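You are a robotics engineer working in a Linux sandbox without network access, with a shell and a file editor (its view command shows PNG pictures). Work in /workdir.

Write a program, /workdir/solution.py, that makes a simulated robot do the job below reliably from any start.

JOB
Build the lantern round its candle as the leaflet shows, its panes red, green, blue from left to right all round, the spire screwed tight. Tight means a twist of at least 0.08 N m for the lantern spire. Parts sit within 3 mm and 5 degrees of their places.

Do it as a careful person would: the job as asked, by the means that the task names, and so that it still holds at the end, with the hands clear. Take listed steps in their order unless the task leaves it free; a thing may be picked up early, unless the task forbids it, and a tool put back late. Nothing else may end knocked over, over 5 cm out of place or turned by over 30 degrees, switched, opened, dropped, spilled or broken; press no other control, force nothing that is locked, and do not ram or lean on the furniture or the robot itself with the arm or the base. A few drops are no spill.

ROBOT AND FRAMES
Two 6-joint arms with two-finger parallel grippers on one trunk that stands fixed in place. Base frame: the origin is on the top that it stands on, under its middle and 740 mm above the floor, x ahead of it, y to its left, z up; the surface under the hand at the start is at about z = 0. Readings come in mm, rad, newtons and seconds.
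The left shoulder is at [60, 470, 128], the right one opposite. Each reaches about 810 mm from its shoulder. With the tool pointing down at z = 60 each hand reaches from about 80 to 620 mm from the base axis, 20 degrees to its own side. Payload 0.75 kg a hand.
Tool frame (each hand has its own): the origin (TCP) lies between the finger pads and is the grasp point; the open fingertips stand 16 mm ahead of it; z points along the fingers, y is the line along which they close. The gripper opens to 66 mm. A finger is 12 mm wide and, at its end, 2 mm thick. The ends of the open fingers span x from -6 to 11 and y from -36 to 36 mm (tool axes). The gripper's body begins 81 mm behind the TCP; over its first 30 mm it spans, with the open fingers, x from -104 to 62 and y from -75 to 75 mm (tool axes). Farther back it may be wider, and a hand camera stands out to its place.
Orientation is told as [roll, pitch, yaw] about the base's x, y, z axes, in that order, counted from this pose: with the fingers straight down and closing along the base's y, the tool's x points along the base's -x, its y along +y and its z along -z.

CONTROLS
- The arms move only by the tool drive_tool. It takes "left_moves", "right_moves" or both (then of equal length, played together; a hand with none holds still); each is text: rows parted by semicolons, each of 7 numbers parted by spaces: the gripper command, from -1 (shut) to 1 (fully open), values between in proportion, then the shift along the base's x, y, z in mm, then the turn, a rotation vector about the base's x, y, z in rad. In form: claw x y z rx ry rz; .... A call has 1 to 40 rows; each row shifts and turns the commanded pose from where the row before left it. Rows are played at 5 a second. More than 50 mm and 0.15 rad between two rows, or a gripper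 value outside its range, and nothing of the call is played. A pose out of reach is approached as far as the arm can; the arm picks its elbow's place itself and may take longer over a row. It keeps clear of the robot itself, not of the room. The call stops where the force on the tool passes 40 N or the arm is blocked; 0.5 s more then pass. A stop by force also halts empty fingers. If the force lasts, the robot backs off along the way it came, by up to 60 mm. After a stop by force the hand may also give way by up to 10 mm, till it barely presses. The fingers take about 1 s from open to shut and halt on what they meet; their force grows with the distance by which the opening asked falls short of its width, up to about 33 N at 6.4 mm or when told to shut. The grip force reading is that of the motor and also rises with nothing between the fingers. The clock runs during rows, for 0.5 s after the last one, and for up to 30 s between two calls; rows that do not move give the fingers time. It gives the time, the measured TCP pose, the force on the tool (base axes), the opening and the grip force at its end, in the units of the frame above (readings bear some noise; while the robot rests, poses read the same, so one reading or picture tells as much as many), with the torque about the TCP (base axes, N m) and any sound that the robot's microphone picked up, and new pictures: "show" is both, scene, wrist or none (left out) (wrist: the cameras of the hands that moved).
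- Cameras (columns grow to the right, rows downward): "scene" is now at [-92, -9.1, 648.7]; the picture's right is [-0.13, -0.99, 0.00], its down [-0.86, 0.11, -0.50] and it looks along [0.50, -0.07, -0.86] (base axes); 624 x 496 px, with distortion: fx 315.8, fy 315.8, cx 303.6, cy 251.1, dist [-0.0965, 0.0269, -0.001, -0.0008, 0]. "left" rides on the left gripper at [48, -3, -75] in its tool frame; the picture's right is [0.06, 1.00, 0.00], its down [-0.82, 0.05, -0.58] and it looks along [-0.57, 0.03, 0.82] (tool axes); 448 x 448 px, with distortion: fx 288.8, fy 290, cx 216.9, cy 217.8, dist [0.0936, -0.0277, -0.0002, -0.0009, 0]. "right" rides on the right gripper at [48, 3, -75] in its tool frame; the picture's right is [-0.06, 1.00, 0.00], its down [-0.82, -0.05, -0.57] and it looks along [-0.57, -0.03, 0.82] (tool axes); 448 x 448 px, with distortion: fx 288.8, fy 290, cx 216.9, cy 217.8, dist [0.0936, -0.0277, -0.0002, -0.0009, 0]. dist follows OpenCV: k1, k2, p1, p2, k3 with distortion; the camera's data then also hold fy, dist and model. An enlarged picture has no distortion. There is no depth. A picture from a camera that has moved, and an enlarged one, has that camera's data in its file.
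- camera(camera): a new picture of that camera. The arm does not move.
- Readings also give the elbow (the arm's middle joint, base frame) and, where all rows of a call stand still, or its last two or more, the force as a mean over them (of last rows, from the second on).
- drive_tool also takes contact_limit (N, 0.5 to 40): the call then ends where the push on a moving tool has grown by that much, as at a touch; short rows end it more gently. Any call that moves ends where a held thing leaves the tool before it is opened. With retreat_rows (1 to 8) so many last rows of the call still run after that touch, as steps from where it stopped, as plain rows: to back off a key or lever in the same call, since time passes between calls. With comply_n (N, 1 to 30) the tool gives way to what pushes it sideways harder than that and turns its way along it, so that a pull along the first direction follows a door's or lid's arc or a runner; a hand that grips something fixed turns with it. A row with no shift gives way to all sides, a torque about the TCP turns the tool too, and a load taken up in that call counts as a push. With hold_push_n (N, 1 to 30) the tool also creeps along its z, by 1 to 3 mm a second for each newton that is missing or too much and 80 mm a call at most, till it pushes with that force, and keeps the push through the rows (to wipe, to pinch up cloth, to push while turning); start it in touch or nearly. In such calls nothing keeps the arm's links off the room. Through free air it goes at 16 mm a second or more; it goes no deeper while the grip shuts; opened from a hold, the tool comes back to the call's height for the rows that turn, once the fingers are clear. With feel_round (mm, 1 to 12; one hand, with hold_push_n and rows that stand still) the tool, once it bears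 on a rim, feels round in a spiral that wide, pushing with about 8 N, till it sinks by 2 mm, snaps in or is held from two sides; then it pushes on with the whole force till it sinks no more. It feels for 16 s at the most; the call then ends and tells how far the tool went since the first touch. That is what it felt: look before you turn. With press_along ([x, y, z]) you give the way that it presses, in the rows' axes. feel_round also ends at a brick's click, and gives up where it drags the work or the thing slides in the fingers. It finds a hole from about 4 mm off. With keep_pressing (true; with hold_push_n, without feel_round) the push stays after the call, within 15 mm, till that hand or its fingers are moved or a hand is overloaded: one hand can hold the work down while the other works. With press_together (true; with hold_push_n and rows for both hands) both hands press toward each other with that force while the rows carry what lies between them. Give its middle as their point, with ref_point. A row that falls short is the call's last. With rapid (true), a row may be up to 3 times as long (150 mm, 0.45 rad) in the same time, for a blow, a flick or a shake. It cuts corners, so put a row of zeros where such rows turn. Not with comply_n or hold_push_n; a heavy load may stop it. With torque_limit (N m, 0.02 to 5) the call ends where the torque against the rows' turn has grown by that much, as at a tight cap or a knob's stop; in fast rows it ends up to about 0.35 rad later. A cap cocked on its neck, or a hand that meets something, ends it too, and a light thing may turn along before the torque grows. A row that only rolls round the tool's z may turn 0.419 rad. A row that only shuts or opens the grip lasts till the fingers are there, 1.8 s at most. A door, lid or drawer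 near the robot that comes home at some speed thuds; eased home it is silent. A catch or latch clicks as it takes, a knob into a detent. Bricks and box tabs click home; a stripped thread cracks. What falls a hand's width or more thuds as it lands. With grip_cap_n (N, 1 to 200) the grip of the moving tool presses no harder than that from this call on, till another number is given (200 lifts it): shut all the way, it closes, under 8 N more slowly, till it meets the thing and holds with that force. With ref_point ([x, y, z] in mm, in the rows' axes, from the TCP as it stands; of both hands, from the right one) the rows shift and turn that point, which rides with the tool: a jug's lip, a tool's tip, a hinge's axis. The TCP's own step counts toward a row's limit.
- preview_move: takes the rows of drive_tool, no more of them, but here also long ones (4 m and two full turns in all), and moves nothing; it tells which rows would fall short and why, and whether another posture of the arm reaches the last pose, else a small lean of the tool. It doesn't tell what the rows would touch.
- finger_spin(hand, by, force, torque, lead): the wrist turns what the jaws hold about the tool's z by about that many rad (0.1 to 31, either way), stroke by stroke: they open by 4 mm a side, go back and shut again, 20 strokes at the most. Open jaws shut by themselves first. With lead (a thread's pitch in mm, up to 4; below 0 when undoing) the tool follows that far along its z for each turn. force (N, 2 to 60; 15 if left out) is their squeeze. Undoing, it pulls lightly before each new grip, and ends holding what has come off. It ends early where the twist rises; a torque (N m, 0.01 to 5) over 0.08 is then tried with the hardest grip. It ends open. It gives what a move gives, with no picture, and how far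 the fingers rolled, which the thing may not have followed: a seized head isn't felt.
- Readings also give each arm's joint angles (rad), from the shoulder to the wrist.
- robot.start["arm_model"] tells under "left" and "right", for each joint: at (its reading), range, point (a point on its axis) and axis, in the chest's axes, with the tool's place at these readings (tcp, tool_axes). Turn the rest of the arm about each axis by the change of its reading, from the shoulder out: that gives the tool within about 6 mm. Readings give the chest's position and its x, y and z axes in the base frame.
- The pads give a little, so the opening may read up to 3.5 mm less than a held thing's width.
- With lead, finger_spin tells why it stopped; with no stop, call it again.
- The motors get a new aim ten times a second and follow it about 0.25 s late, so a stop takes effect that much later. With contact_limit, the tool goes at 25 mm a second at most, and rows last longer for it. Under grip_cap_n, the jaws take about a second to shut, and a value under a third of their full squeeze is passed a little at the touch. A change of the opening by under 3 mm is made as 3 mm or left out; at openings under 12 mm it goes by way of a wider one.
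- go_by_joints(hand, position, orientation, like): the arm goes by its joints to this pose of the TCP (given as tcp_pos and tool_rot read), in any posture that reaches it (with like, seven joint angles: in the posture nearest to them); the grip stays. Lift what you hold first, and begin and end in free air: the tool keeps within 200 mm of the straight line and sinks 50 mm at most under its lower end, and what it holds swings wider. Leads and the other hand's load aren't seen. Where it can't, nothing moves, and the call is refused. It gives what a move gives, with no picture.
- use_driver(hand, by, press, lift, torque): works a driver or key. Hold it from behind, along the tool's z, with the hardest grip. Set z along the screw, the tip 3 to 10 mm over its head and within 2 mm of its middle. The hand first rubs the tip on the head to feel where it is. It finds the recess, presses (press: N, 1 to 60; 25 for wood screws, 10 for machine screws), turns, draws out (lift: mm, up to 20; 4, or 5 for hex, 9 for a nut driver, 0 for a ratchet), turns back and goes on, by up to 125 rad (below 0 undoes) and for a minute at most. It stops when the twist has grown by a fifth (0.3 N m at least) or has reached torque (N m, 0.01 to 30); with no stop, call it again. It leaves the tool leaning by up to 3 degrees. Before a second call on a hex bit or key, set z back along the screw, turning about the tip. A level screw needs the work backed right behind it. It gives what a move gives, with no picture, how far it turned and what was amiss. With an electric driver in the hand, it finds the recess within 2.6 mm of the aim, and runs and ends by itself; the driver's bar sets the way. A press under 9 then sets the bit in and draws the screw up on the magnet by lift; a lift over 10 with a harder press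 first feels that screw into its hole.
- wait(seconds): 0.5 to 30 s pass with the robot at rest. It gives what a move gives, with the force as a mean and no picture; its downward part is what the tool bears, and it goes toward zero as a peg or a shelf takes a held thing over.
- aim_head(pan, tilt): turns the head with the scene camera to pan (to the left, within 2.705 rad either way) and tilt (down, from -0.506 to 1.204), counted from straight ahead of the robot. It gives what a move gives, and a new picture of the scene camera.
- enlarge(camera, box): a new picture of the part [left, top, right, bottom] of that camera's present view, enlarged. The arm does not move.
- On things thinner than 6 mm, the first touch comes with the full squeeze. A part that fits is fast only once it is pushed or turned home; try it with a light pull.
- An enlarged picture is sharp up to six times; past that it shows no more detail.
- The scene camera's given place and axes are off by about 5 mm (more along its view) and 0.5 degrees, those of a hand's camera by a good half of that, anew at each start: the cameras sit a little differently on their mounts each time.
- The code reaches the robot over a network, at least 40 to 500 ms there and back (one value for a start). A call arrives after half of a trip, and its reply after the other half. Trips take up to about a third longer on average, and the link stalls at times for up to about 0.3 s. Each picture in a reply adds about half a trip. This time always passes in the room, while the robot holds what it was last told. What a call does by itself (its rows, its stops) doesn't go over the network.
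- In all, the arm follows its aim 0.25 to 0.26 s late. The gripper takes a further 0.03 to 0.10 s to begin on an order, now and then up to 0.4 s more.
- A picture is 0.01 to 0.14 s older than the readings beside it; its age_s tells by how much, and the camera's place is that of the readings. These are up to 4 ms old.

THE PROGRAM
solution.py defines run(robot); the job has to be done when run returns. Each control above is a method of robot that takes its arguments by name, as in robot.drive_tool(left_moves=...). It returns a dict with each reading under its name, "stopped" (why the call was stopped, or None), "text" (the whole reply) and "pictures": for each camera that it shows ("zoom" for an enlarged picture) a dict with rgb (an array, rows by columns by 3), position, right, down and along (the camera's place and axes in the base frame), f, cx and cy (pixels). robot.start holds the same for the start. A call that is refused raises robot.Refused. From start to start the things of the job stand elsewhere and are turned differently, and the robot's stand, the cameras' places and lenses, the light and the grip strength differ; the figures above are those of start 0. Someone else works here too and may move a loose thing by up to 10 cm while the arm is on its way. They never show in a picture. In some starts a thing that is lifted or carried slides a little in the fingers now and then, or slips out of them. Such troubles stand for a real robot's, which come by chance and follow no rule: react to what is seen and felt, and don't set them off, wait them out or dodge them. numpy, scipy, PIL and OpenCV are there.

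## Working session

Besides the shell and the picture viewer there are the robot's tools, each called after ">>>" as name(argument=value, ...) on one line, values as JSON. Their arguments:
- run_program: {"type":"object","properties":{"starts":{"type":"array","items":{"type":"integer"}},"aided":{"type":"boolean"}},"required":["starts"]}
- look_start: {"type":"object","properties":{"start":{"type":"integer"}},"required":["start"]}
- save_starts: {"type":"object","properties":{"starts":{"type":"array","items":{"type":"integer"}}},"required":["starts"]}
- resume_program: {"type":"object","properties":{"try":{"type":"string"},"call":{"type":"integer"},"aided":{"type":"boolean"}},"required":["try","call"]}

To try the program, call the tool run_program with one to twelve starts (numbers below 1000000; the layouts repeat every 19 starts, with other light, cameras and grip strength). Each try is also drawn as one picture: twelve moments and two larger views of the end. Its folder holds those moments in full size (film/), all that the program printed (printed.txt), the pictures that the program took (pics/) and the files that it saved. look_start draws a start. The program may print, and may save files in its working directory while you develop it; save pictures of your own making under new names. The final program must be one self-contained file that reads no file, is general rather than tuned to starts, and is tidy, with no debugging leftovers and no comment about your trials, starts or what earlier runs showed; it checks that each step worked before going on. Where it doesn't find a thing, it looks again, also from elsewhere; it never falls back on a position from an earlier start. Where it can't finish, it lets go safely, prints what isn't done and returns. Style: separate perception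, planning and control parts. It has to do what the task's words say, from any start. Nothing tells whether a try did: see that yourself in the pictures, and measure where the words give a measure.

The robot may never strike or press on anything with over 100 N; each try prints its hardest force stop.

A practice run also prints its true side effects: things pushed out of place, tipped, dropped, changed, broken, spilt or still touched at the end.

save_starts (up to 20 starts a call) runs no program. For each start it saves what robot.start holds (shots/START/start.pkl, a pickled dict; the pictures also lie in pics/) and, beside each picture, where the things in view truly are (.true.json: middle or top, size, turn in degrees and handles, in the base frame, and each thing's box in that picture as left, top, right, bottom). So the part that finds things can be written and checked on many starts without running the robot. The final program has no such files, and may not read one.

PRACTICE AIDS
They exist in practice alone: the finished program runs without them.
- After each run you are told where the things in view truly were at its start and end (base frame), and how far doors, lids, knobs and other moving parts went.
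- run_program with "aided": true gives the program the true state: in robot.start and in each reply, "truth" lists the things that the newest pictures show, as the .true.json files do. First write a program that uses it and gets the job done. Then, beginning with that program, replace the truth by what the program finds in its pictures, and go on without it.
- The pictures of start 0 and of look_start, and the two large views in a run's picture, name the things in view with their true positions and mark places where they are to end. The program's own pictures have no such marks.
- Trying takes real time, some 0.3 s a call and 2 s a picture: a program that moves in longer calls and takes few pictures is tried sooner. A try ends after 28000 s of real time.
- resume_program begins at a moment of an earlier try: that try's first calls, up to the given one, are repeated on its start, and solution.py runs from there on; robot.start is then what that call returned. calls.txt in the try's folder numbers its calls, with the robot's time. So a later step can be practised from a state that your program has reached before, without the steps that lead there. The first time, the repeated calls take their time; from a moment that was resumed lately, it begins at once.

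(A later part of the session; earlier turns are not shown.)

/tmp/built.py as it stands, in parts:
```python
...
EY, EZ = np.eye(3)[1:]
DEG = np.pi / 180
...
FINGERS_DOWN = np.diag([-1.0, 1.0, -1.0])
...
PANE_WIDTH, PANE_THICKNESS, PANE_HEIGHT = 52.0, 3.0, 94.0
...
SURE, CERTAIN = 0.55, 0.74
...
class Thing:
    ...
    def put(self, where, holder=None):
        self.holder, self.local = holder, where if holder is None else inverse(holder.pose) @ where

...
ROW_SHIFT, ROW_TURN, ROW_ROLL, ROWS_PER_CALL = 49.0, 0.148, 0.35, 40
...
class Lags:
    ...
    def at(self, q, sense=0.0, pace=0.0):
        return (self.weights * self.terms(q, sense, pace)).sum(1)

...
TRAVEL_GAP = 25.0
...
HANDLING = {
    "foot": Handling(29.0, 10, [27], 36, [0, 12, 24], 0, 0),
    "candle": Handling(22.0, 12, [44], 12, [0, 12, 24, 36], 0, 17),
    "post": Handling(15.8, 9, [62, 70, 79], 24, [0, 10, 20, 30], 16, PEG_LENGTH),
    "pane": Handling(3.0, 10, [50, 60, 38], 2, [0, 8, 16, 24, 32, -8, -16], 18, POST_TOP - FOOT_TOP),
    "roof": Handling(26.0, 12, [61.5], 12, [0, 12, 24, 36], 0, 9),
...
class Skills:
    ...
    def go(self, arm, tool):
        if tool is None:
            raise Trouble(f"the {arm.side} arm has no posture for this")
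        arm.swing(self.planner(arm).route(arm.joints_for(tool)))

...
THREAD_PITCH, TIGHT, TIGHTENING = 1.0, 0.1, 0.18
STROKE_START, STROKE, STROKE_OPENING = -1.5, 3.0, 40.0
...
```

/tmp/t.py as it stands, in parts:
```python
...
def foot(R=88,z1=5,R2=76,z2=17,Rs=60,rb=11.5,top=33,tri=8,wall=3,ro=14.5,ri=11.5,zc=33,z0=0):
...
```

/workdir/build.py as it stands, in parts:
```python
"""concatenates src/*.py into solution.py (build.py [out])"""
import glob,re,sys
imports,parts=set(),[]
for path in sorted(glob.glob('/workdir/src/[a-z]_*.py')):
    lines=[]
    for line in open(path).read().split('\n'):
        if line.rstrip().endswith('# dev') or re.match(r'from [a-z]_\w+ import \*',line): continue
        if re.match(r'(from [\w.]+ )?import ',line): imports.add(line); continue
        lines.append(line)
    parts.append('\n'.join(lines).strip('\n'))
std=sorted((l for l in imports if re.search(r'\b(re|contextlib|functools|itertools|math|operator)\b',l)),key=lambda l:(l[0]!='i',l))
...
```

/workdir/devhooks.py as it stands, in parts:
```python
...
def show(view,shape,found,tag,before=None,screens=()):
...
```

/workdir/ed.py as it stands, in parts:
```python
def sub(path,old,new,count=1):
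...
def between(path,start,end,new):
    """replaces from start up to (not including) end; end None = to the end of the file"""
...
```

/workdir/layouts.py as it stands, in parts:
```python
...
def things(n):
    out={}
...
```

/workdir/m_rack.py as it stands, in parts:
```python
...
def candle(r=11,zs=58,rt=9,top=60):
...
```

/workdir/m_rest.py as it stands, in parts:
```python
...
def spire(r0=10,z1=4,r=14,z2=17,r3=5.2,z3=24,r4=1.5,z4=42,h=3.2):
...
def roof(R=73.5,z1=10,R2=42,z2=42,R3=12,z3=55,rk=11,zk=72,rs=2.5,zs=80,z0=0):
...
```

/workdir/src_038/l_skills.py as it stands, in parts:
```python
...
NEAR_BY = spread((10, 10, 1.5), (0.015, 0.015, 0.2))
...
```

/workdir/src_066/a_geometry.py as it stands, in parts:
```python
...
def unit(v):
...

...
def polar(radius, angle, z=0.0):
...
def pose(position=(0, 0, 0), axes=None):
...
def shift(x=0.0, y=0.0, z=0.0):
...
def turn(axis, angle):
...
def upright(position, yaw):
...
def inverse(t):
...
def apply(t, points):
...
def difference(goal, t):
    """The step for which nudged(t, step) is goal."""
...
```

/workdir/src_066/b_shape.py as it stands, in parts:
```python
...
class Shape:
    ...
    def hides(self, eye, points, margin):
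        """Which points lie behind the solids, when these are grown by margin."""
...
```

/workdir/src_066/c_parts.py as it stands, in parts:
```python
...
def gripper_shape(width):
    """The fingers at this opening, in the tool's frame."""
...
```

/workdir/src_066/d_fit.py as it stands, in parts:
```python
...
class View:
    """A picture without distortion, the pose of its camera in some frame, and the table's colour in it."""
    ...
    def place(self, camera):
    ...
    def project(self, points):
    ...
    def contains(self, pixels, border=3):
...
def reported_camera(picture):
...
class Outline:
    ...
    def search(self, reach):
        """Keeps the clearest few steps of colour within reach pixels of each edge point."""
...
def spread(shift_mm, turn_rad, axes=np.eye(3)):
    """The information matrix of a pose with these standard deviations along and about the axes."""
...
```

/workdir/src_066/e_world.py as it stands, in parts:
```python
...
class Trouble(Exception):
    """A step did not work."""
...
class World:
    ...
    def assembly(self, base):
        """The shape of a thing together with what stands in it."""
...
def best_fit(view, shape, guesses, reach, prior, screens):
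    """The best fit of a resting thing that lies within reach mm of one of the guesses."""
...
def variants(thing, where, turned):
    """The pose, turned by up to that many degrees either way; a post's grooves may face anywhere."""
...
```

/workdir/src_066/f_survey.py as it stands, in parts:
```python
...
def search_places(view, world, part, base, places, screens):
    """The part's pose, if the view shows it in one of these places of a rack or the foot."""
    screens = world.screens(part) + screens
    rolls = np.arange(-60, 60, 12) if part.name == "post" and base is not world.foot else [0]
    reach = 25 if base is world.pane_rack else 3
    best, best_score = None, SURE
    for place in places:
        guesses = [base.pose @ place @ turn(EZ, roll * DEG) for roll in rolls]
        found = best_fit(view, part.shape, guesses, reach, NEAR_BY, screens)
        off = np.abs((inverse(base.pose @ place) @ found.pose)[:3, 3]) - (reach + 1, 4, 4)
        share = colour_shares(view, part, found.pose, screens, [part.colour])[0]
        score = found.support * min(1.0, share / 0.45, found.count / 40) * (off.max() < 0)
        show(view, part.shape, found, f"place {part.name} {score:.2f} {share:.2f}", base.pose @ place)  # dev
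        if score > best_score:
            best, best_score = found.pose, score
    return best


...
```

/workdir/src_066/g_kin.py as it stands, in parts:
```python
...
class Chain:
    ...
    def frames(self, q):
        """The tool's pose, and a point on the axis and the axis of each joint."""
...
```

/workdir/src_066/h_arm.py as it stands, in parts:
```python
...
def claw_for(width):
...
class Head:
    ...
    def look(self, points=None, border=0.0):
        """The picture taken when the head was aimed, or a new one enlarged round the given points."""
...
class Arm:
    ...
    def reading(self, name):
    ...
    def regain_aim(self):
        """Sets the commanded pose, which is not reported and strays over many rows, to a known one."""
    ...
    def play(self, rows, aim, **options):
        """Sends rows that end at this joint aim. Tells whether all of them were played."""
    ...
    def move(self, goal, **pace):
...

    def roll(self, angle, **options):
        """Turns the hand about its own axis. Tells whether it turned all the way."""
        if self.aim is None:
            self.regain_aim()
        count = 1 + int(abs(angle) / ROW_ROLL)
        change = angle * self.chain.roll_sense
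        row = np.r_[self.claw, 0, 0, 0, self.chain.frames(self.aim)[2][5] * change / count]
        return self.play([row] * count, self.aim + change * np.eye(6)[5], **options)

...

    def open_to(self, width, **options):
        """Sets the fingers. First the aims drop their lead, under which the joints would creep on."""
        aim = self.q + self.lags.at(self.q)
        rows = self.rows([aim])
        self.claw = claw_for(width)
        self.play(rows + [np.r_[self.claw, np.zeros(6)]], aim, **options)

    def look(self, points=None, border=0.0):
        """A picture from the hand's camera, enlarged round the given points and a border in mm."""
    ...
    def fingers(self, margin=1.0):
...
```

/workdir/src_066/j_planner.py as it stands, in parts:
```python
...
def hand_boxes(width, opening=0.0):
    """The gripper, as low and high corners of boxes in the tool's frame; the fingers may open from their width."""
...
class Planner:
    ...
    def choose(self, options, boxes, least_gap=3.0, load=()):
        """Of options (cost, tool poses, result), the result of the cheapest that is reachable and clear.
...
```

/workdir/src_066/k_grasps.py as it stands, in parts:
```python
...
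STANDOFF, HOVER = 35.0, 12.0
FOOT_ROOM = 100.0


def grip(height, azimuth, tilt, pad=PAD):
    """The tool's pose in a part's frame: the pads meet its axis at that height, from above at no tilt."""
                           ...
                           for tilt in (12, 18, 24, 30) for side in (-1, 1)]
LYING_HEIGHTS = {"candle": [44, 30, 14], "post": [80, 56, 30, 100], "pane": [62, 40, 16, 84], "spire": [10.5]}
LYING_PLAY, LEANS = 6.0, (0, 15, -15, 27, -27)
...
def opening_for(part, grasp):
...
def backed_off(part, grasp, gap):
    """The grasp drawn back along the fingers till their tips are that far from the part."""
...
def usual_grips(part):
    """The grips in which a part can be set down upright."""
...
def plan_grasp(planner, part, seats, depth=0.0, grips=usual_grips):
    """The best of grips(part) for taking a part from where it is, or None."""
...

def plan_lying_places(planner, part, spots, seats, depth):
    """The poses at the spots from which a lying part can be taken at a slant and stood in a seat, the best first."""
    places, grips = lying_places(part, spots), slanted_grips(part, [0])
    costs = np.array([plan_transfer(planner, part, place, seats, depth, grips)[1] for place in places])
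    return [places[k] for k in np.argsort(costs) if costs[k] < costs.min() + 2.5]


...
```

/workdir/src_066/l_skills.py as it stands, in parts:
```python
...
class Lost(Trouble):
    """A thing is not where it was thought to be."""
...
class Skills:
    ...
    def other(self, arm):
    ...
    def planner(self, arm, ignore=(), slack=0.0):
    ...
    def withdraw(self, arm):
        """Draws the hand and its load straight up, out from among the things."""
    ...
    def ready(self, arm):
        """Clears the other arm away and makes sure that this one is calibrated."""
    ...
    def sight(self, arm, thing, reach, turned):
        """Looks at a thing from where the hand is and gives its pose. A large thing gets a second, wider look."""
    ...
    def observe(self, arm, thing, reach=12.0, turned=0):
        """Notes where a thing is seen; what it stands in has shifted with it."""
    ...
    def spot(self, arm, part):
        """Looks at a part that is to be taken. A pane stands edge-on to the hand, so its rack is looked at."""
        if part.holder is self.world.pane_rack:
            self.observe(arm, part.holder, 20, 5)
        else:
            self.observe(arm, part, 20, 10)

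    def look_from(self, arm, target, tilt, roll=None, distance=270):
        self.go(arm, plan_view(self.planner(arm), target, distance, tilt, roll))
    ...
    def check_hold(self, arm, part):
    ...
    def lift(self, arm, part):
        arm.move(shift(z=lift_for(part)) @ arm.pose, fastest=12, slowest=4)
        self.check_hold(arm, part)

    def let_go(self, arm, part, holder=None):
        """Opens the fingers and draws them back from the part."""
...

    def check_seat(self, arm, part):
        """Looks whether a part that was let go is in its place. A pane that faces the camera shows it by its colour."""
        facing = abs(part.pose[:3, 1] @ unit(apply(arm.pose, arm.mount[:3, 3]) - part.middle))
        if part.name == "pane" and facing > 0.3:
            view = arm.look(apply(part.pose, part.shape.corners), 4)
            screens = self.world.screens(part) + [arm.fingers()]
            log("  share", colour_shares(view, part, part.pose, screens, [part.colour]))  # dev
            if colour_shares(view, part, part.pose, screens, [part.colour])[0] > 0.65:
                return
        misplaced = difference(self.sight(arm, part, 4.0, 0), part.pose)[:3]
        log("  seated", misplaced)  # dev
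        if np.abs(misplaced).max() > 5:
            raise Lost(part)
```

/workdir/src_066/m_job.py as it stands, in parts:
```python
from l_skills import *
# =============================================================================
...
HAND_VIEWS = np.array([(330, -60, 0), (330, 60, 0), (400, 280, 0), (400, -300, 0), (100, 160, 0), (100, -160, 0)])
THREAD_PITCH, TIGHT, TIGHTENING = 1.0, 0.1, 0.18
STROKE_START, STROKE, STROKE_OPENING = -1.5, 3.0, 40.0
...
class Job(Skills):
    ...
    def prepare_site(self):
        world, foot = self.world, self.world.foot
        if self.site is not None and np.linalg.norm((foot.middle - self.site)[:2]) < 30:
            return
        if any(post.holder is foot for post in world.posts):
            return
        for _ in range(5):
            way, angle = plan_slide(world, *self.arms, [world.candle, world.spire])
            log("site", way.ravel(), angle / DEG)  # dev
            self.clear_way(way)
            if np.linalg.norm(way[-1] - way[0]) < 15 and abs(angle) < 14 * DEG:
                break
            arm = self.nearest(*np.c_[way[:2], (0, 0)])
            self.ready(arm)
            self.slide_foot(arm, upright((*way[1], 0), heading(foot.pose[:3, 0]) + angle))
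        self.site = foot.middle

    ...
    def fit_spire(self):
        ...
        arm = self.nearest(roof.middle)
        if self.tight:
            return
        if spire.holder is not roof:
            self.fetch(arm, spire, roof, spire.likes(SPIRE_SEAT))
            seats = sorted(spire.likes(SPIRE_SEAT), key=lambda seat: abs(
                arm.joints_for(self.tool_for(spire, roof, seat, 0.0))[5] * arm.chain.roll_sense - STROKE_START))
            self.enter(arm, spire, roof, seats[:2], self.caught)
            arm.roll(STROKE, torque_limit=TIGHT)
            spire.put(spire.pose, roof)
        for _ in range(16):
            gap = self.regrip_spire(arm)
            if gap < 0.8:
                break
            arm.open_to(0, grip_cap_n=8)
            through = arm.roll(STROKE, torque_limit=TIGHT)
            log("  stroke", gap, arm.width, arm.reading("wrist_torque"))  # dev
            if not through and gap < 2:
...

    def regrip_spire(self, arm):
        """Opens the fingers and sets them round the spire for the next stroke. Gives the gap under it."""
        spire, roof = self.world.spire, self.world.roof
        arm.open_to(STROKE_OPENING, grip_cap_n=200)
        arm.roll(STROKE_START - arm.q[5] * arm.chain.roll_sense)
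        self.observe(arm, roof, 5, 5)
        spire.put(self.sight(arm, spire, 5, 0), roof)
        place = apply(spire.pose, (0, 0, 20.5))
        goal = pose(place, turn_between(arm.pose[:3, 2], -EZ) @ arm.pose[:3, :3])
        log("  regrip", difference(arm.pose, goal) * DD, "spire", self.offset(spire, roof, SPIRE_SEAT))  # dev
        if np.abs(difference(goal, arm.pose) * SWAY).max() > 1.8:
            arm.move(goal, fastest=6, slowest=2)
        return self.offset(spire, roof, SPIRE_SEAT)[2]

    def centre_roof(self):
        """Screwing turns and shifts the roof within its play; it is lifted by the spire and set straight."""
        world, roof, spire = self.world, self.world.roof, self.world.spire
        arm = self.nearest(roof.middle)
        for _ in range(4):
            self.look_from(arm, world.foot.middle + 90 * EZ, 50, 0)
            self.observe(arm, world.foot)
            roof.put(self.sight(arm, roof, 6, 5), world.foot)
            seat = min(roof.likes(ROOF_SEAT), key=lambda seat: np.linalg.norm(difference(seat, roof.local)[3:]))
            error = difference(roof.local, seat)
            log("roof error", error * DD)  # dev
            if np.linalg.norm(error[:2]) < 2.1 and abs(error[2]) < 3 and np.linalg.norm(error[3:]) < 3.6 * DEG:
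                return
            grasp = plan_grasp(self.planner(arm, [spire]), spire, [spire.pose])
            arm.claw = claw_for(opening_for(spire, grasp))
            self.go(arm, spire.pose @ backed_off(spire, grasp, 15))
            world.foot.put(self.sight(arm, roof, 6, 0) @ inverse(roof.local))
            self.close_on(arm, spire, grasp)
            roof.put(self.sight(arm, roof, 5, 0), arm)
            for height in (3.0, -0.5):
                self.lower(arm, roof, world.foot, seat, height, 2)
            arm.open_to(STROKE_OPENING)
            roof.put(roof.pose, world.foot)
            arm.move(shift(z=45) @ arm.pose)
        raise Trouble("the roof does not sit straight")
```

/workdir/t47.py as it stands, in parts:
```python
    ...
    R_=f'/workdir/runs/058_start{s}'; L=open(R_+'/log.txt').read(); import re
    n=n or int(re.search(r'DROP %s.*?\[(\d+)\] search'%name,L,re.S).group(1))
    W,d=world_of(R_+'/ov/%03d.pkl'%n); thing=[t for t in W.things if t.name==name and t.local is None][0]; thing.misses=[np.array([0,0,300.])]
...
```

```bash
cd /workdir && sed -n 1,144p src/j_planner.py | grep -n "def \|^class" ; sed -n '/def posture/,/def route/p' src/j_planner.py; sed -n '/^def plan_seat/,/^def plan_view/p' src/k_grasps.py; sed -n '/^def find_near/,$p' src/e_world.py src/f_survey.py | head -60; grep -h -B3 "seated" runs/061_start40[3-9]/log.txt | grep seated | sed 's/.*seated//' | python3 -c "
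import sys,numpy as np
a=np.array([[float(x) for x in l.strip()[1:-1].split()] for l in sys.stdin]); print(len(a)); print(np.percentile(np.abs(a),[50,90,97,100],axis=0))"
```

```text
17:def hand_boxes(width, opening=0.0):
25:def box_gap(points, radii, boxes):
32:class Planner:
35:    def __init__(self, world, arm, other, ignore=(), slack=0.0):
51:    def posture(self, tool):
67:    def gap(self, q, boxes, load=()):
88:    def choose(self, options, boxes, least_gap=3.0, load=()):
112:    def route(self, goal):
117:        def shortfall(a, b):
125:        def raised(q, lift):
    def posture(self, tool):
        """The strain of reaching a pose (infinite if it cannot be done) and the joint angles."""
        key = tool.tobytes()
        if key not in self.postures:
            chain = self.arm.chain
            stretch, q = chain.stretch(tool), chain.solve(tool)
            strain = np.inf
            if q is not None and stretch <= LONGEST_STRETCH + self.slack / 2:
                q = q - self.arm.offsets
                room = np.minimum(q - chain.limits[:, 0], chain.limits[:, 1] - q)
                if min(room.min() - 0.08, q[4] - 0.35) > -self.slack / 100:
                    strain = ((max(0.0, stretch - EASY_STRETCH) / 45) ** 3 + 0.5 * q[3] ** 2
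                              + 25 * (np.maximum(0.35 - room, 0) ** 2).sum() + 4 * max(0.0, 0.9 - q[4]) ** 2)
            self.postures[key] = strain, q
        return self.postures[key]

    def gap(self, q, boxes, load=()):
        """The least distance of arm, hand and a load that may have slid from all else.

        The fingertips may come near the table.
        """
        tool, joints, _ = self.arm.chain.frames(q + self.arm.offsets)
        near = np.array(self.tree.query_ball_point(apply(tool, (0, 0, -70)), 250), int)
        points, radii = apply(inverse(tool), self.points[near]), self.radii[near]
        lowest = tool[2, 3] + np.minimum(*(boxes * tool[2, :3]).transpose(1, 0, 2)).sum(1)
        gaps = [box_gap(points, radii, boxes), lowest[:len(PALM_BOXES)].min(), 2 * lowest.min() + 8]
        for thing in load:
            slid = shift(z=-thing.slide) @ tool @ thing.local
            gaps.append(box_gap(apply(inverse(slid), self.points[near]), radii, thing.shape.bounds[None]))
            gaps.append(apply(slid, thing.shape.corners)[:, 2].min())
        points, radii = self.beside_links
        for a, b in ((1, 2), (2, 4)):
            offsets, link = points - joints[a][:, None], joints[b] - joints[a]
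            along = np.clip(link @ offsets / (link @ link), 0, 1)
            gaps.append((np.linalg.norm(offsets - np.outer(link, along), axis=0) - radii).min())
        return min(gaps)

    def choose(self, options, boxes, least_gap=3.0, load=()):
        """Of options (cost, tool poses, result), the result of the cheapest that is reachable and clear.

        Also gives its cost, which is infinite if there is none.
        """
        ranked, now = [], self.arm.q
        for cost, tools, result in options:
            strains, postures = zip(*(self.posture(tool) for tool in tools))
            if max(strains) < np.inf:
                ranked.append((cost + 2 * np.mean(strains) + 0.12 * np.abs(postures[0] - now).sum(), postures, result))
        best, gaps = (None, np.inf), {}
        for cost, postures, result in sorted(ranked, key=lambda entry: entry[0]):
            if cost >= best[1]:
                break
            for q in postures:
                if id(q) not in gaps:
                    gaps[id(q)] = self.gap(q, boxes, load)
                if gaps[id(q)] < least_gap - self.slack:
                    break
            else:
                cost += 0.03 * max(0.0, least_gap + 9 - min(gaps[id(q)] for q in postures)) ** 2
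                best = min(best, (result, cost), key=lambda entry: entry[1])
        return best

    def route(self, goal):
def plan_seat(planner, part, seats, depth):
    """Which of the seats suits the part as it is held; the earlier ones are preferred."""
    grasp = inverse(part.local)
    options = [(0.1 * k, [shift(z=height) @ seat @ grasp for height in (depth + HOVER, 0.3 * depth)], k)
               for k, seat in enumerate(seats)]
    return planner.choose(options, hand_boxes(planner.arm.width, planner.arm.width + 8), least_gap=0.0)[0]


def plan_view(planner, target, distance, tilt=0.0, roll=None, least_gap=TRAVEL_GAP):
def find_near(view, world, thing, screens, reach, turned, prior=NEAR_BY):
    """The best fit of a resting thing that may be off by reach mm and turned by that many degrees."""
    guesses = variants(thing, thing.pose, turned)
    return best_fit(view, world.assembly(thing), guesses, reach, prior, world.screens(thing) + screens)


def find_in_hand(view, part, arm, screens, stray):
    """The best fit of a held part, which may have slid along the pads or turned between them.

    The range of the search grows with stray, which is 1 for a small slide.
    """
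    tool, screens = arm.pose, [arm.fingers(), *screens]
    pad = tool @ pose(PAD)
    prior = spread((3, 1.0, 4), (0.015, 0.08, 0.015 if part.name == "pane" else 0.1), tool[:3, :3])
    rolls = (0, -15, 15) if part.name in ("post", "roof") and stray > 1 else (0,)
    pivoted = [pad @ turn(EY, angle * DEG) @ inverse(pad) @ part.pose @ turn(EZ, roll * DEG)
               for angle in np.arange(-15 * stray, 15 * stray + 1, 1.5) for roll in rolls]
    slides = np.array([(x, 0, z) for x in np.arange(-6 - 3 * stray, 7 + 3 * stray, 1.5)
                       for z in np.arange(-9 - 3 * stray, part.slide + 4 * stray, 1.5)]) @ tool[:3, :3].T
    guesses = [part.pose, *best_shifts(view, part.shape, pivoted, slides, screens, 8 * stray)]
    fits = [fit([view], part.shape, guess, prior, 1.5, screens) for guess in guesses]
    best = max(fits, key=lambda found: found.support - 0.002 * np.linalg.norm(difference(found.pose, part.pose) * SWAY))
    return fit([view], part.shape, best.pose, prior, 1.0, screens)
from e_world import *
from contextlib import contextmanager
from operator import itemgetter
from scipy.optimize import linear_sum_assignment
from devhooks import *  # dev
# =============================================================================
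# Perception: searching the table
# =============================================================================

HUES = {"warm": (38, 20, 0.37), "brass": (40, 18, 0.6),
        "red": (-4, 18, 0.3), "green": (130, 50, 0.22), "blue": (228, 35, 0.25)}
TIPPINGS = {"candle": (0, 90), "post": (90, 0), "pane": (90,), "spire": (90, 0, 116.6)}
ON_TABLE = spread((30, 30, 3), (0.01, 0.01, 0.3))


def on_table(view, pixels, height=0.0):
    """Which pixels look at the table, or at that height over it."""
    places = view.at_height(pixels, height)[..., :2]
    return ((places > TABLE[0]) & (places < TABLE[1])).all(-1) & (view.rays(pixels)[..., 2] < 0)


def table_colour(view):
    """The most common colour on the part of the table that the view shows."""
    rows, columns = np.mgrid[0:view.size[1]:6, 0:view.size[0]:6]
    colours = view.rgb[rows, columns][on_table(view, np.stack([columns, rows], -1))].astype(float)
    plain = colours[np.ptp(colours, axis=1) < 0.3 * colours.max(1)]
    return np.percentile(plain, 60, axis=0) if len(plain) > 50 else view.grey


def coloured(view, colour):
    """Which pixels have this colour, with the table's colour taken as grey."""
    balanced = cv2.GaussianBlur(view.rgb.astype(np.float32), (0, 0), 0.8) / view.grey.astype(np.float32)
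    hue, saturation, value = cv2.split(cv2.cvtColor(balanced, cv2.COLOR_RGB2HSV))
    if colour == "white":
        return (saturation < 0.22) & (value > 1.22)
    middle, width, least = HUES[colour]
    return (np.abs(wrap(hue - middle, 360)) < width) & (saturation > least) & (value > 0.3)
96
[[0.38   0.465  0.6   ]
 [1.22   1.57   1.73  ]
 [1.9505 2.4695 2.272 ]
 [2.95   3.02   3.64  ]]
```

```bash
cd /workdir && cat ed.py && sed -n '/^def best_fit/,/^def [a-z_]*(.*):$/p' src/d_fit.py | head -30 && sed -n '/^def variants/,/^def find_near/p' src/e_world.py && grep -n "NEAR_BY\s*=\|^SURE\|PANE_WIDTH.*=\|POST_TOP.*=\|FOOT_TOP.*=\|SLOTS =" src/*.py && sed -n '/^class Thing/,/^class World/p' src/e_world.py | sed -n 1,75p
```

```text
def sub(path,old,new,count=1):
    path='/workdir/src/'+path+'.py'; s=open(path).read(); assert s.count(old)>=1,(path,old); open(path,'w').write(s.replace(old,new,count))
def between(path,start,end,new):
    """replaces from start up to (not including) end; end None = to the end of the file"""
    path='/workdir/src/'+path+'.py'; s=open(path).read(); a=s.index(start); b=len(s) if end is None else s.index(end,a+1); open(path,'w').write(s[:a]+new+s[b:])
def variants(thing, where, turned):
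    """The pose, turned by up to that many degrees either way; a post's grooves may face anywhere."""
    axis = pose(apply(where, thing.centre))
    yaws = np.arange(-(turned // 5), turned // 5 + 1) * 5 if lean(where) > 45 * DEG or thing.symmetry in (2, 6) else [0]
    rolls = np.arange(-60, 60, 12) if thing.name == "post" and turned else [0]
    return [axis @ turn(EZ, yaw * DEG) @ inverse(axis) @ where @ turn(EZ, roll * DEG) for yaw in yaws for roll in rolls]


def find_near(view, world, thing, screens, reach, turned, prior=NEAR_BY):
src/c_parts.py:7:FOOT_TOP = 33.0
src/c_parts.py:22:        shape.cone(socket, 16, 11, FOOT_TOP, 11, weight=0.5)
src/c_parts.py:25:            shape.line(*apply(wall, [[x, -18, FOOT_TOP], [x, 18, FOOT_TOP]]), weight=0.5)
src/c_parts.py:60:PANE_WIDTH, PANE_THICKNESS, PANE_HEIGHT = 52.0, 3.0, 94.0
src/c_parts.py:170:SLOTS = [turn(EZ, (k + 0.5) * SIXTH) @ shift(RING_RADIUS * np.cos(SIXTH / 2), 0, FOOT_TOP) @ turn(EZ, np.pi / 2)
src/c_parts.py:172:POST_TOP = FOOT_TOP - PEG_LENGTH + POST_LENGTH
src/c_parts.py:173:CUP, ROOF_SEAT, SPIRE_SEAT = shift(z=16), shift(z=POST_TOP - 9), shift(z=KNOB_TOP)
src/e_world.py:9:SURE, CERTAIN = 0.55, 0.74
src/e_world.py:12:NEAR_BY = spread((10, 10, 1.5), (0.015, 0.015, 0.2))
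src/k_grasps.py:46:    return PANE_WIDTH if part.name == "pane" and abs(grasp[0, 1]) > 0.7 else HANDLING[part.name].width
class Thing:
    """Its pose is kept relative to what carries it: a rack, the foot, a hand or nothing.

    slide is how far it may slide down between the fingers while it is carried.
    """

    def __init__(self, name, shape, symmetry, colour, slide=24.0):
        self.name, self.shape, self.symmetry, self.colour = name, shape, symmetry, colour
        self.slide = slide
        self.holder = self.local = None
        self.misses, self.last_yaw = [], 0.0

    @property
    def known(self):
        return self.local is not None and getattr(self.holder, "known", True)

    @property
    def pose(self):
        return self.local if self.holder is None else self.holder.pose @ self.local

    @property
    def centre(self):
        """The middle of its axis, in its own frame."""
        return EZ * self.shape.bounds[:, 2].mean()

    @property
    def middle(self):
        return apply(self.pose, self.centre)

    @property
    def large(self):
        return np.ptp(self.shape.bounds, axis=0).max() > 130

    @property
    def lying(self):
        return lean(self.pose) > 45 * DEG

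    def resting(self, yaw, tipped=0.0):
        """Its pose on the table when it is tipped by that angle towards yaw."""
        turned = turn(EZ, yaw)
        if tipped:
            turned = turned @ turn(EY, tipped) @ turn(EZ, np.pi / 2 if self.name == "pane" else 0.0)
        return shift(z=-apply(turned, self.shape.corners)[:, 2].min()) @ turned

    def settled(self, where):
        """The pose of rest on the table that is nearest to the given one."""
        if lean(where) < 20 * DEG:
            where = upright(where[:3, 3], heading(where[:3, 0]))
        return shift(z=-apply(where, self.shape.corners)[:, 2].min()) @ where

    def put(self, where, holder=None):
        self.holder, self.local = holder, where if holder is None else inverse(holder.pose) @ where

    def forget(self):
        """Notes that it is not where it was thought to be."""
        if self.known:
            self.misses.append(self.middle)
            self.last_yaw = heading(self.pose[:3, 0])
        self.holder = self.local = None

    def likes(self, where):
        """The poses in which the thing looks the same as in the given one."""
        return [where @ turn(EZ, angle) for angle in np.arange(self.symmetry) * 2 * np.pi / self.symmetry]


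class World:
```

```bash
cd /workdir && grep -n -A14 "^def best_fit" src/d_fit.py; grep -n -A12 "^class View" src/a_geometry.py src/b_shape.py src/d_fit.py | cut -d- -f3- | head -20; grep -n -A10 "def assembly" src/e_world.py; grep -n -A8 "^def show" src/devhooks.py
```

```text
src/d_fit.py:12:class View:
    """A picture without distortion, the pose of its camera in some frame, and the table's colour in it."""

    def __init__(self, picture, camera=None, grey=USUAL_GREY):
        rgb = np.ascontiguousarray(picture["rgb"])
        self.f, self.cx, self.cy = picture["f"], picture["cx"], picture["cy"]
        if picture.get("dist") is not None:
            lens = np.array([[self.f, 0, self.cx], [0, picture["fy"], self.cy], [0, 0, 1]])
            plain = np.array([[self.f, 0, self.cx], [0, self.f, self.cy], [0, 0, 1]])
            maps = cv2.initUndistortRectifyMap(lens, np.asarray(picture["dist"], float), None, plain,
                                               rgb.shape[1::-1], cv2.CV_32FC1)
            rgb = cv2.remap(rgb, *maps, cv2.INTER_CUBIC, borderMode=cv2.BORDER_REPLICATE)
        self.rgb = rgb
128:    def assembly(self, base):
129-        """The shape of a thing together with what stands in it."""
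130-        load = self.firm_load(base)
131-        if not load:
132-            return base.shape
133-        shape = Shape()
134-        shape.include(base.shape, np.eye(4))
135-        for thing in load:
136-            shape.include(thing.shape, thing.local, 0.3)
137-        return shape
138-grep: src/devhooks.py: No such file or directory
```

```bash
cd /workdir && grep -h -A16 "^def best_fit" src/*.py; grep -h -A14 "^def show" devhooks.py; grep -h -A8 "def firm_load\|def screens" src/e_world.py
```

```text
def best_fit(view, shape, guesses, reach, prior, screens):
    """The best fit of a resting thing that lies within reach mm of one of the guesses."""
    grain = np.clip(np.ptp(shape.bounds, axis=0)[:3 if lean(guesses[0]) > 45 * DEG else 2].max() / 100, 0.5, 3.0)
    guesses = best_guesses(view, shape, guesses, reach, screens, grain, count=min(4, 1 + len(guesses) // 3))
    fits = [fit([view], shape, guess, prior, 2 * grain + 0.08 * reach, screens) for guess in guesses]
    best = max(fits, key=lambda found: found.support)
    return fit([view], shape, best.pose, prior, 1.5 * grain, screens, anchor=guesses[fits.index(best)])


def variants(thing, where, turned):
    """The pose, turned by up to that many degrees either way; a post's grooves may face anywhere."""
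    axis = pose(apply(where, thing.centre))
    yaws = np.arange(-(turned // 5), turned // 5 + 1) * 5 if lean(where) > 45 * DEG or thing.symmetry in (2, 6) else [0]
    rolls = np.arange(-60, 60, 12) if thing.name == "post" and turned else [0]
    return [axis @ turn(EZ, yaw * DEG) @ inverse(axis) @ where @ turn(EZ, roll * DEG) for yaw in yaws for roll in rolls]


def show(view,shape,found,tag,before=None,screens=()):
    import dev
    from a_geometry import difference
    D.n+=1
    log(f'[{D.n}]',tag,'sup %.2f n %d'%(found.support,found.count),'' if before is None else difference(found.pose,before)*DD)
    os.makedirs('ov',exist_ok=True)
    im=dev.overlay(view,[(shape,found.pose)],1.25,screens); cv2.putText(im,f'{D.n} {tag} {found.support:.2f}',(4,16),0,0.5,(255,255,255),2)
    cv2.imwrite(f'ov/{D.n:03d}.jpg',im)
    pickle.dump(dict(rgb=cv2.imencode('.png',view.rgb)[1],f=view.f,cx=view.cx,cy=view.cy,camera=view.camera,found=found.pose,before=before,tag=tag,
        tools=[(a.pose,a.width) for a in D.job.arms],things=[(t.name,t.pose if t.known else None,t.local,('arm',D.job.arms.index(t.holder)) if t.holder in D.job.arms else None if t.holder is None else D.job.world.things.index(t.holder)) for t in D.job.world.things]),open(f'ov/{D.n:03d}.pkl','wb'))
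class Counting:
    def __init__(s,robot): s._r=robot; s.start=robot.start; s.Refused=robot.Refused
    def __getattr__(s,name):
        if name.startswith('__'): raise AttributeError(name)
        f=getattr(s._r,name)
    def firm_load(self, base):
        """All that stands in a thing. The roof has play, so it counts only while the lantern is searched for."""
        return [thing for thing in self.load_of(base) if thing is not self.roof or not base.known]

    def assembly(self, base):
        """The shape of a thing together with what stands in it."""
        load = self.firm_load(base)
        if not load:
            return base.shape
--
    def screens(self, thing):
        """What may hide the thing and its load."""
        return [(STAND, np.eye(4), 3.0)] + [(other.shape, other.pose, 0.0 if other is thing.holder else 1.0)
                                            for other in self.known([thing, *self.firm_load(thing)])]


class Ground:
    """The heights of the table and of the low things on it, on which a fallen part may rest."""
```

```bash
cd /workdir && cat > t50.py <<'E'
"""dev: seat check hypotheses on saved views"""
import sys,glob,pickle,json,re; sys.path[:0]=['/workdir','/workdir/src']
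from m_job import *
LOOSE=spread((10,10,3),(0.06,0.06,0.2))
def hyp(view,w,part,screens):
    screens=w.screens(part)+screens; out=[]
    for h,prior in ((0,NEAR_BY),(9,LOOSE),(18,LOOSE)):
        f=best_fit(view,part.shape,[shift(z=h)@part.pose],4.0 if not h else 6,prior,screens); out.append((f.support,(apply(f.pose,part.centre)-part.middle)))
    return out
def fmt(o): return '  '.join('%.2f %s'%(s,np.round(d).astype(int)) for s,d in o)
def load(p):
    d=pickle.load(open(p,'rb')); w=World()
    for t,(n,ps,local,h) in zip(w.things,d['things']):
        t.local=ps if isinstance(h,tuple) else local; t.holder=None if h is None or isinstance(h,tuple) else w.things[h]
    return d,w,View(dict(rgb=cv2.imdecode(d['rgb'],1),f=d['f'],cx=d['cx'],cy=d['cy']),d['camera'])
def raw(run,n):
    j=json.load(open(f'runs/{run}/pics/{n}_zoom.json')); j['rgb']=cv2.imread(f'runs/{run}/pics/{n}_zoom.png')[...,::-1]; return View(j,reported_camera(j))
if sys.argv[1]=='bad':
    w=World(); w.foot.put(upright((195,-34,0),13*DEG)); w.candle.put(w.foot.pose@CUP,w.foot)
    for p,s in zip(w.posts,SOCKETS): p.put(w.foot.pose@s,w.foot)
    v=raw('068_start1002',350)
    f=best_fit(v,w.assembly(w.foot),[w.foot.pose@turn(EZ,a*DEG) for a in range(-10,11,2)],35,spread((30,30,20),(.1,.1,.3)),[]); print(f.support,difference(f.pose,w.foot.pose))
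    w.foot.put(f.pose); s=min(SLOTS,key=lambda s:np.linalg.norm((f.pose@s)[:2,3]-(233,-72))); p=w.panes[0]; p.put(f.pose@s,w.foot)
    print(fmt(hyp(raw('068_start1002',361),w,p,[])))
else:
    rows=[]
    for run in sys.argv[1:]:
        L=open(f'runs/{run}/log.txt').read().split('\n')
        for a,b in zip(L,L[1:]):
            if 'seated' in b:
                n=int(re.search(r'\[(\d+)\]',a).group(1)); d,w,v=load(f'runs/{run}/ov/{n:03d}.pkl')
                p=[t for t in w.things if t.known and np.allclose(t.pose,d['before'])][0]
                tool,width=min(d['tools'],key=lambda t:np.linalg.norm(t[0][:3,3]-p.middle))
                o=hyp(v,w,p,[(gripper_shape(width),tool,1.0)]); lead=max(s for s,dd in o[1:] if dd[2]>5) if any(dd[2]>5 for s,dd in o[1:]) else 0
                rows.append((p.name,lead-o[0][0],run,n,fmt(o)))
    for name in ('candle','post','pane','roof'):
        r=sorted([x for x in rows if x[0]==name],key=lambda x:-x[1]); print(name,len(r),np.round(np.percentile([x[1] for x in r],[10,50,90]),2))
        for x in r[:4]: print('   ',round(x[1],2),*x[2:])
E
python t50.py bad; time python t50.py 061_start40{2,3,4,5,6,7,8,9} 061_start410 064_start30{0,1,4}
```

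```text
0.31082203155272614 [ 27.56 -10.76   0.5   -0.02   0.01  -0.15]
0.19 [ 3 -1  0]  0.17 [2 0 9]  0.24 [ 5  0 18]
candle 12 [-0.45 -0.41 -0.37]
    -0.37 061_start402 17 0.92 [0 0 0]  0.92 [0 0 0]  0.55 [ 1  0 15]
    -0.37 061_start407 20 0.91 [ 0  0 -1]  0.91 [ 0  0 -1]  0.54 [ 0  0 15]
    -0.37 064_start300 17 0.93 [ 0  0 -1]  0.93 [ 0  0 -1]  0.56 [ 0  0 16]
    -0.38 061_start403 19 0.92 [ 0  0 -1]  0.67 [0 0 2]  0.54 [ 0  0 16]
post 74 [-0.38 -0.3  -0.24]
    -0.19 064_start300 74 0.89 [-1 -1  0]  0.66 [-1 -2  6]  0.69 [-1 -1 19]
    -0.21 064_start300 22 0.95 [1 0 0]  0.74 [ 0  0 12]  0.74 [ 0  0 16]
    -0.23 061_start403 34 0.83 [ 0  0 -1]  0.60 [1 0 8]  0.55 [ 1  0 12]
    -0.23 061_start404 51 0.93 [0 0 0]  0.70 [1 0 7]  0.51 [ 3  0 19]
pane 70 [-0.5  -0.19  0.04]
    0.28 064_start304 70 0.63 [-1  0  4]  0.91 [-4 -2  6]  0.89 [1 0 7]
    0.2 061_start405 70 0.70 [-3  1  4]  0.90 [-4  2  6]  0.72 [ 1  0 20]
    0.15 061_start403 83 0.75 [ 0 -1  0]  0.90 [-4 -3  8]  0.86 [-2 -1 11]
    0.14 064_start301 100 0.70 [ 0 -2  0]  0.84 [ 0 -5  9]  0.83 [ 0 -3 11]
roof 12 [-0.87 -0.74 -0.61]
    -0.57 061_start406 83 0.84 [-1  1 -1]  0.84 [-1  1 -1]  0.28 [-6 -3 14]
    -0.61 061_start409 85 0.88 [0 1 0]  0.88 [0 1 0]  0.27 [-6 -9 19]
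    -0.61 064_start301 117 0.88 [0 0 0]  0.88 [0 0 0]  0.26 [-4 -6 15]
    -0.64 061_start408 84 0.90 [ 0  0 -1]  0.90 [ 0  0 -1]  0.26 [ 2 -5 14]
real	0m41.831s
user	0m41.058s
sys	0m0.361s
```

```bash
cd /workdir && sed -n '/^def plan_view/,/^def plan_spots/p' src/k_grasps.py | head -24; grep -h -A32 "^def fit(" src/d_fit.py; sed -n 60,72p src/c_parts.py
```

```text
def plan_view(planner, target, distance, tilt=0.0, roll=None, least_gap=TRAVEL_GAP):
    """A tool pose from which the camera sees the target clear of the fingers; tilt and roll are wishes."""
    arm = planner.arm
    azimuth = heading(target - arm.chain.shoulder)
    rolls = np.arange(-150, 180, 30) if roll is None else roll + np.array([0, -20, 20, -40, 40])
    options = []
    for more, rolled, scale in product((0, 10, 20, 30, 45), rolls, (1.0, 0.85, 1.2)):
        axes = (turn(EZ, azimuth) @ turn(EY, -(tilt + more) * DEG) @ turn(EZ, rolled * DEG))[:3, :3] @ FINGERS_DOWN
        sight = arm.mount[:3, 3] + scale * distance * np.array([-0.26, 0, 0.966])
        tool = pose(target - axes @ sight, axes)
        cost = (more / 15) ** 2 + 5 * abs(scale - 1) + (0 if roll is None else ((rolled - roll) / 15) ** 2)
        options.append((cost, [tool], tool))
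    return planner.choose(options, hand_boxes(arm.width), least_gap, planner.load)[0]


def plan_slide(world, post_arm, pane_arm, movable):
    """The corners of the way on which to slide the foot to where both arms can work on it, and its turn there.

    Far from the arm that sets the panes, a post is to point away from it, so that no slot lies straight across.
    """
    here = world.foot.pose[:2, 3]
    points = np.vstack([STAND.skin] + [apply(t.pose, t.shape.skin) for t in world.known([world.foot, *movable])])
    points = points[points[:, 2] < 40, :2]
    room = min(FOOT_ROOM, way_gap(points, here, here) - 1)
def fit(views, shape, guess, prior, reach, screens=(), anchor=None):
    """Refines a pose whose edges lie within reach mm of those in the views."""
    where = guess
    anchor = guess if anchor is None else anchor
    result = Fit(guess, 0.0, 0, prior)
    for stage in (reach, 0.5 * reach, 0.2 * reach, 0.0):
        outlines = [o for o in (Outline(v, shape, where, screens) for v in views) if len(o.points)]
        if not outlines:
            return result
        tolerances = [max(1.5, max(stage, 0.25) * np.median(o.scale)) for o in outlines]
        for outline, tolerance in zip(outlines, tolerances):
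            outline.search(tolerance)
        for _ in range(4):
            information, pull = prior.copy(), prior @ difference(anchor, where)
            information[3:, 3:] += 1e8 * shape.turned * np.outer(where[:3, 2], where[:3, 2])
            agree = total = count = 0.0
            for outline, tolerance in zip(outlines, tolerances):
                gaps, trust, jacobian = outline.match(where, tolerance)
                weights = trust * outline.weights / (0.5 * tolerance) ** 2
                information += jacobian.T @ (jacobian * weights[:, None])
                pull += jacobian.T @ (weights * gaps)
                agree += outline.weights @ (trust > 0.15)
                total += outline.weights.sum()
                count += (trust > 0.15).sum()
            where = nudged(where, np.linalg.solve(information, pull))
        result = Fit(where, agree / total, int(count), information)
    return result


class EdgeMaps:
    """For each of twelve directions, how clearly each cell of a shrunk view lies on an edge with that normal."""

    def __init__(self, view, where, grain):
PANE_WIDTH, PANE_THICKNESS, PANE_HEIGHT = 52.0, 3.0, 94.0


def pane_shape():
    """Origin under the middle; x runs along the width. Seen edge-on, its corners tell the most."""
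    shape = Shape(1.5)
    shape.box((-PANE_WIDTH / 2, -PANE_THICKNESS / 2, 0), (PANE_WIDTH / 2, PANE_THICKNESS / 2, PANE_HEIGHT))
    for x in (-PANE_WIDTH / 2, PANE_WIDTH / 2):
        for z in (0, PANE_HEIGHT):
            shape.line((x, -0.9, z), (x, 0.9, z), weight=5, spacing=0.6)
    return shape
```

```bash
cd /workdir && python - <<'E'
s=open('t50.py').read()
s=s[:s.index("if sys.argv[1]=='bad'")]+'''
rows=[]
for run in sys.argv[1:]:
    for a in open(f'runs/{run}/log.txt'):
        m=re.search(r'\\[(\\d+)\\] foot sup',a)
        if not m: continue
        n=int(m.group(1)); d,w,v=load(f'runs/{run}/ov/{n:03d}.pkl')
        if w.roof.holder is w.foot: continue
        w.foot.local=d['found']; tool,width=min(d['tools'],key=lambda t:np.linalg.norm(t[0][:3,3]-w.foot.middle))
        for p in w.panes:
            if p.holder is not w.foot: continue
            top=apply(p.pose,(0,0,94)); facing=abs(p.pose[:3,1]@unit(v.eye-top)); sc=w.screens(p)+[(gripper_shape(width),tool,1.0)]
            pts=apply(p.pose,[(x,0,z) for x in(-18,0,18) for z in (94,103)])
            vis=v.contains(v.project(pts)).all() and not any(sh.hides(apply(inverse(P),v.eye),apply(inverse(P),pts),1.0).any() for sh,P,_ in sc)
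            if facing<0.25 or not vis: continue
            s=[best_fit(v,p.shape,[shift(z=h)@p.pose],2.0,NEAR_BY,sc).support for h in (-9,0,9)]
            rows.append((facing,s[1],s[1]-s[2],s[1]-s[0],int(run[-3:]),n))
r=np.array(rows); np.set_printoptions(precision=2,suppress=True)
for lo,hi in ((.25,.35),(.35,.45),(.45,1)):
    q=r[(r[:,0]>=lo)&(r[:,0]<hi)]; print(lo,len(q)); 
    if len(q): print(np.percentile(q[:,1:4],[0,5,50],axis=0).T)
'''
open('t51.py','w').write(s)
E
time python t51.py 061_start40{2,3,4,5,6,7,8,9} 061_start410 064_start30{0,1,4}
```

```text
0.25 3
[[ 0.5   0.5   0.55]
 [ 0.07  0.07  0.11]
 [-0.03 -0.02  0.  ]]
0.35 8
[[1.   1.   1.  ]
 [0.33 0.36 0.54]
 [0.   0.17 0.5 ]]
0.45 62
[[0.89 0.98 1.  ]
 [0.27 0.32 0.47]
 [0.39 0.46 0.49]]
real	0m55.229s
user	0m52.897s
sys	0m1.911s
```

```bash
cd /workdir && python - <<'E'
from ed import *
# --- arm: own tightening
between('h_arm','    def roll(self, angle','    def open_to','''    def roll(self, angle, step=ROW_ROLL, **options):
        """Turns the hand about its own axis."""
        if self.aim is None:
            self.regain_aim()
        count = 1 + int(abs(angle) / step)
        change = angle * self.chain.roll_sense
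        row = np.r_[self.claw, 0, 0, 0, self.chain.frames(self.aim)[2][5] * change / count]
        self.play([row] * count, self.aim + change * np.eye(6)[5], **options)

    def twist(self, squeeze, angle, torque, step=ROW_ROLL):
        """Shuts the fingers and screws on by that angle. Tells whether the twist rose by that torque first."""
        self.open_to(0, grip_cap_n=squeeze)
        self.roll(angle, step, torque_limit=torque)
        return "torque grew" in (self.link.readings["stopped"] or "")

''')
sub('m_job','THREAD_PITCH, TIGHT, TIGHTENING = 1.0, 0.1, 0.18','SNUG, TIGHT = 0.1, 0.18')
between('m_job','            arm.roll(STROKE, torque_limit=TIGHT)\n            spire.put','    def regrip_spire','''            arm.roll(STROKE, torque_limit=SNUG)
            spire.put(spire.pose, roof)
        self.screw_down(arm)
        self.tighten(arm)
        self.tight = True
        arm.move(shift(z=45) @ arm.pose)

    def screw_down(self, arm):
        """Runs the spire down its thread in a light grip, which does not drag the roof about."""
        stopped = False
        for _ in range(16):
            gap = self.regrip_spire(arm)
            if gap < (2.0 if stopped else 0.6):
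                return
            stopped = arm.twist(8, STROKE, SNUG)
            log("  stroke", gap, stopped, arm.width, arm.reading("wrist_torque"))  # dev
        raise Trouble("the spire does not go down")

    def tighten(self, arm):
        """Turns the spire slowly in the full grip, till it is seen down and has stopped the hand twice running."""
        stops = 0
        for _ in range(10):
            stopped = arm.twist(200, STROKE / 2, TIGHT, step=0.08)
            log("  tighten", stopped, arm.q[5] * arm.chain.roll_sense - STROKE_START, arm.width)  # dev
            stops = stops + 1 if self.regrip_spire(arm) < 1.2 and stopped else 0
            if stops == 2:
                return
        raise Trouble("the spire does not get tight")

''')
# --- centre_roof
between('m_job','            grasp = plan_grasp(self.planner(arm, [spire]), spire, [spire.pose])','            world.foot.put(self.sight(arm, roof, 6, 0)','''            grasp = plan_hold(self.planner(arm, [spire]), spire, 12)
            if grasp is None:
                arm = self.other(arm)
                continue
            arm.claw = claw_for(opening_for(spire, grasp))
            self.go(arm, spire.pose @ backed_off(spire, grasp, 12))
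''')
sub('m_job','''        for _ in range(4):
            self.look_from(arm, world.foot.middle''','''        for _ in range(5):
            self.ready(arm)
            self.look_from(arm, world.foot.middle''')
sub('m_job','for height in (3.0, -0.5):','for height in (max(error[2], 0.0) + 3.0, -0.5):')
sub('k_grasps','def plan_lying_places','''def plan_hold(planner, part, gap):
    """The best grasp for holding a part where it is, coming from that gap over it; or None."""
    options = [(cost, [part.pose @ backed_off(part, grasp, gap), part.pose @ grasp], grasp)
               for cost, grasp in usual_grips(part)]
    return planner.choose(options, hand_boxes(opening_for(part, options[0][2])))[0]


def plan_lying_places''')
sub('k_grasps','''LYING_HEIGHTS = {''','''# Held by its top, a pane can be drawn out from between the posts.
HANDLING["pane"].grips += [(9 + (tilt / 18) ** 2, grip(82, azimuth, tilt * DEG))
                           for tilt in (0, 12, 24, -12) for azimuth in (0, np.pi)]
LYING_HEIGHTS = {''')
sub('k_grasps','''        sight = arm.mount[:3, 3] + scale * distance * np.array([-0.26, 0, 0.966])
        tool = pose(target - axes @ sight, axes)
''','''        tool = pose(target - axes @ (arm.mount[:3, 3] + scale * distance * PAST_FINGERS), axes)
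''')
sub('k_grasps','FOOT_ROOM = 100.0\n','FOOT_ROOM = 100.0\nPAST_FINGERS = np.array([-0.26, 0, 0.966])\n')
sub('k_grasps','def plan_slide(','''def plan_face_view(planner, pane):
    """A tool pose from which the camera sees the face of a standing pane."""
    arm, target = planner.arm, apply(pane.pose, (0, 0, 0.7 * PANE_HEIGHT))
    options = []
    for way, tilt, roll in product(np.arange(12) * 30, (24, 36, 48), np.arange(12) * 30):
        axes = (turn(polar(1, way * DEG), tilt * DEG) @ turn(EZ, roll * DEG))[:3, :3] @ FINGERS_DOWN
        if abs(axes @ PAST_FINGERS @ pane.pose[:3, 1]) > 0.56:
            tool = pose(target - axes @ (arm.mount[:3, 3] + 250 * PAST_FINGERS), axes)
            options.append((tilt / 40, [tool], tool))
    return planner.choose(options, hand_boxes(arm.width), TRAVEL_GAP)[0]


def plan_slide(''')
# --- skills
sub('l_skills','''        else:
            self.observe(arm, part, 20, 10)
''','''        elif part.lying or part.name != "pane":
            self.observe(arm, part, 20, 10)
''')
sub('l_skills','A pane stands edge-on to the hand, so its rack is looked at.','A standing pane is edge-on to the hand, so its rack is looked at.')
sub('l_skills','''fastest=12, slowest=4)
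        self.check_hold(arm, part)
''','''fastest=12, slowest=4)
        self.withdraw(arm)
        self.check_hold(arm, part)
''')
between('l_skills','    def check_seat',None,'''    def check_seat(self, arm, part):
        """Looks whether a part that was let go is in its place. If not, it counts as loose where it is seen."""
        where = self.sight_pane(arm, part) if part.name == "pane" else self.sight(arm, part, 4.0, 0)
        log("  seated", part.name, difference(where, part.pose) * DD)  # dev
        if np.abs(difference(where, part.pose)[:3]).max() > 4.5:
            part.put(where)
            raise Trouble(f"the {part.name} has not gone home")

    def sight_pane(self, arm, pane):
        """Looks at the face of a pane that was set in, since only that shows how high it stands. Gives its pose."""
        self.go(arm, plan_face_view(self.planner(arm), pane))
        self.observe(arm, pane.holder)
        view = arm.look(apply(pane.pose, pane.shape.corners), 14)
        found = find_in_slot(view, self.world, pane, [arm.fingers()])
        show(view, pane.shape, found, "face", pane.pose)  # dev
        if found.support < SURE:
            raise Lost(pane)
        return found.pose
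''')
sub('e_world','def find_in_hand(','''def find_in_slot(view, world, pane, screens):
    """The best fit of a pane that has either gone down in its grooves or stuck on the way, leaning."""
    screens = world.screens(pane) + screens
    home = best_fit(view, pane.shape, [pane.pose], 2.5, NEAR_BY, screens)
    if home.support > 0.85:
        return home
    stuck = [best_fit(view, pane.shape, variants(pane, shift(z=height) @ pane.pose, 10), 6, LEANING, screens)
             for height in (9, 20, 35)]
    return max(home, *stuck, key=lambda found: found.support + 0.12 * (found is home))


def find_in_hand(''')
sub('e_world','NEAR_BY = spread((10, 10, 1.5), (0.015, 0.015, 0.2))\n','NEAR_BY = spread((10, 10, 1.5), (0.015, 0.015, 0.2))\nLEANING = spread((6, 6, 3), (0.06, 0.06, 0.2))\n')
# --- a roof that has been pushed off its seat
sub('f_survey','''    reach = 25 if base is world.pane_rack else 3
''','''    room = np.array((25, 3, 3) if base is world.pane_rack else (12, 12, 12) if part is world.roof else (3, 3, 3))
''')
sub('f_survey','''guesses, reach, NEAR_BY, screens)
        off = np.abs((inverse(base.pose @ place) @ found.pose)[:3, 3]) - (reach + 1, 4, 4)''','''guesses, room[0], LEANING if part is world.roof else NEAR_BY, screens)
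        off = np.abs((inverse(base.pose @ place) @ found.pose)[:3, 3]) - room - 1''')
E
grep -n "^import re\|re\.search" src/*.py build.py; python lint.py
```

```text
src/a_geometry.py:1:import re
build.py:11:std=sorted((l for l in imports if re.search(r'\b(re|contextlib|functools|itertools|math|operator)\b',l)),key=lambda l:(l[0]!='i',l))
2593 lines
unused: ['re']
unknown attributes: set()
long lines: []
```

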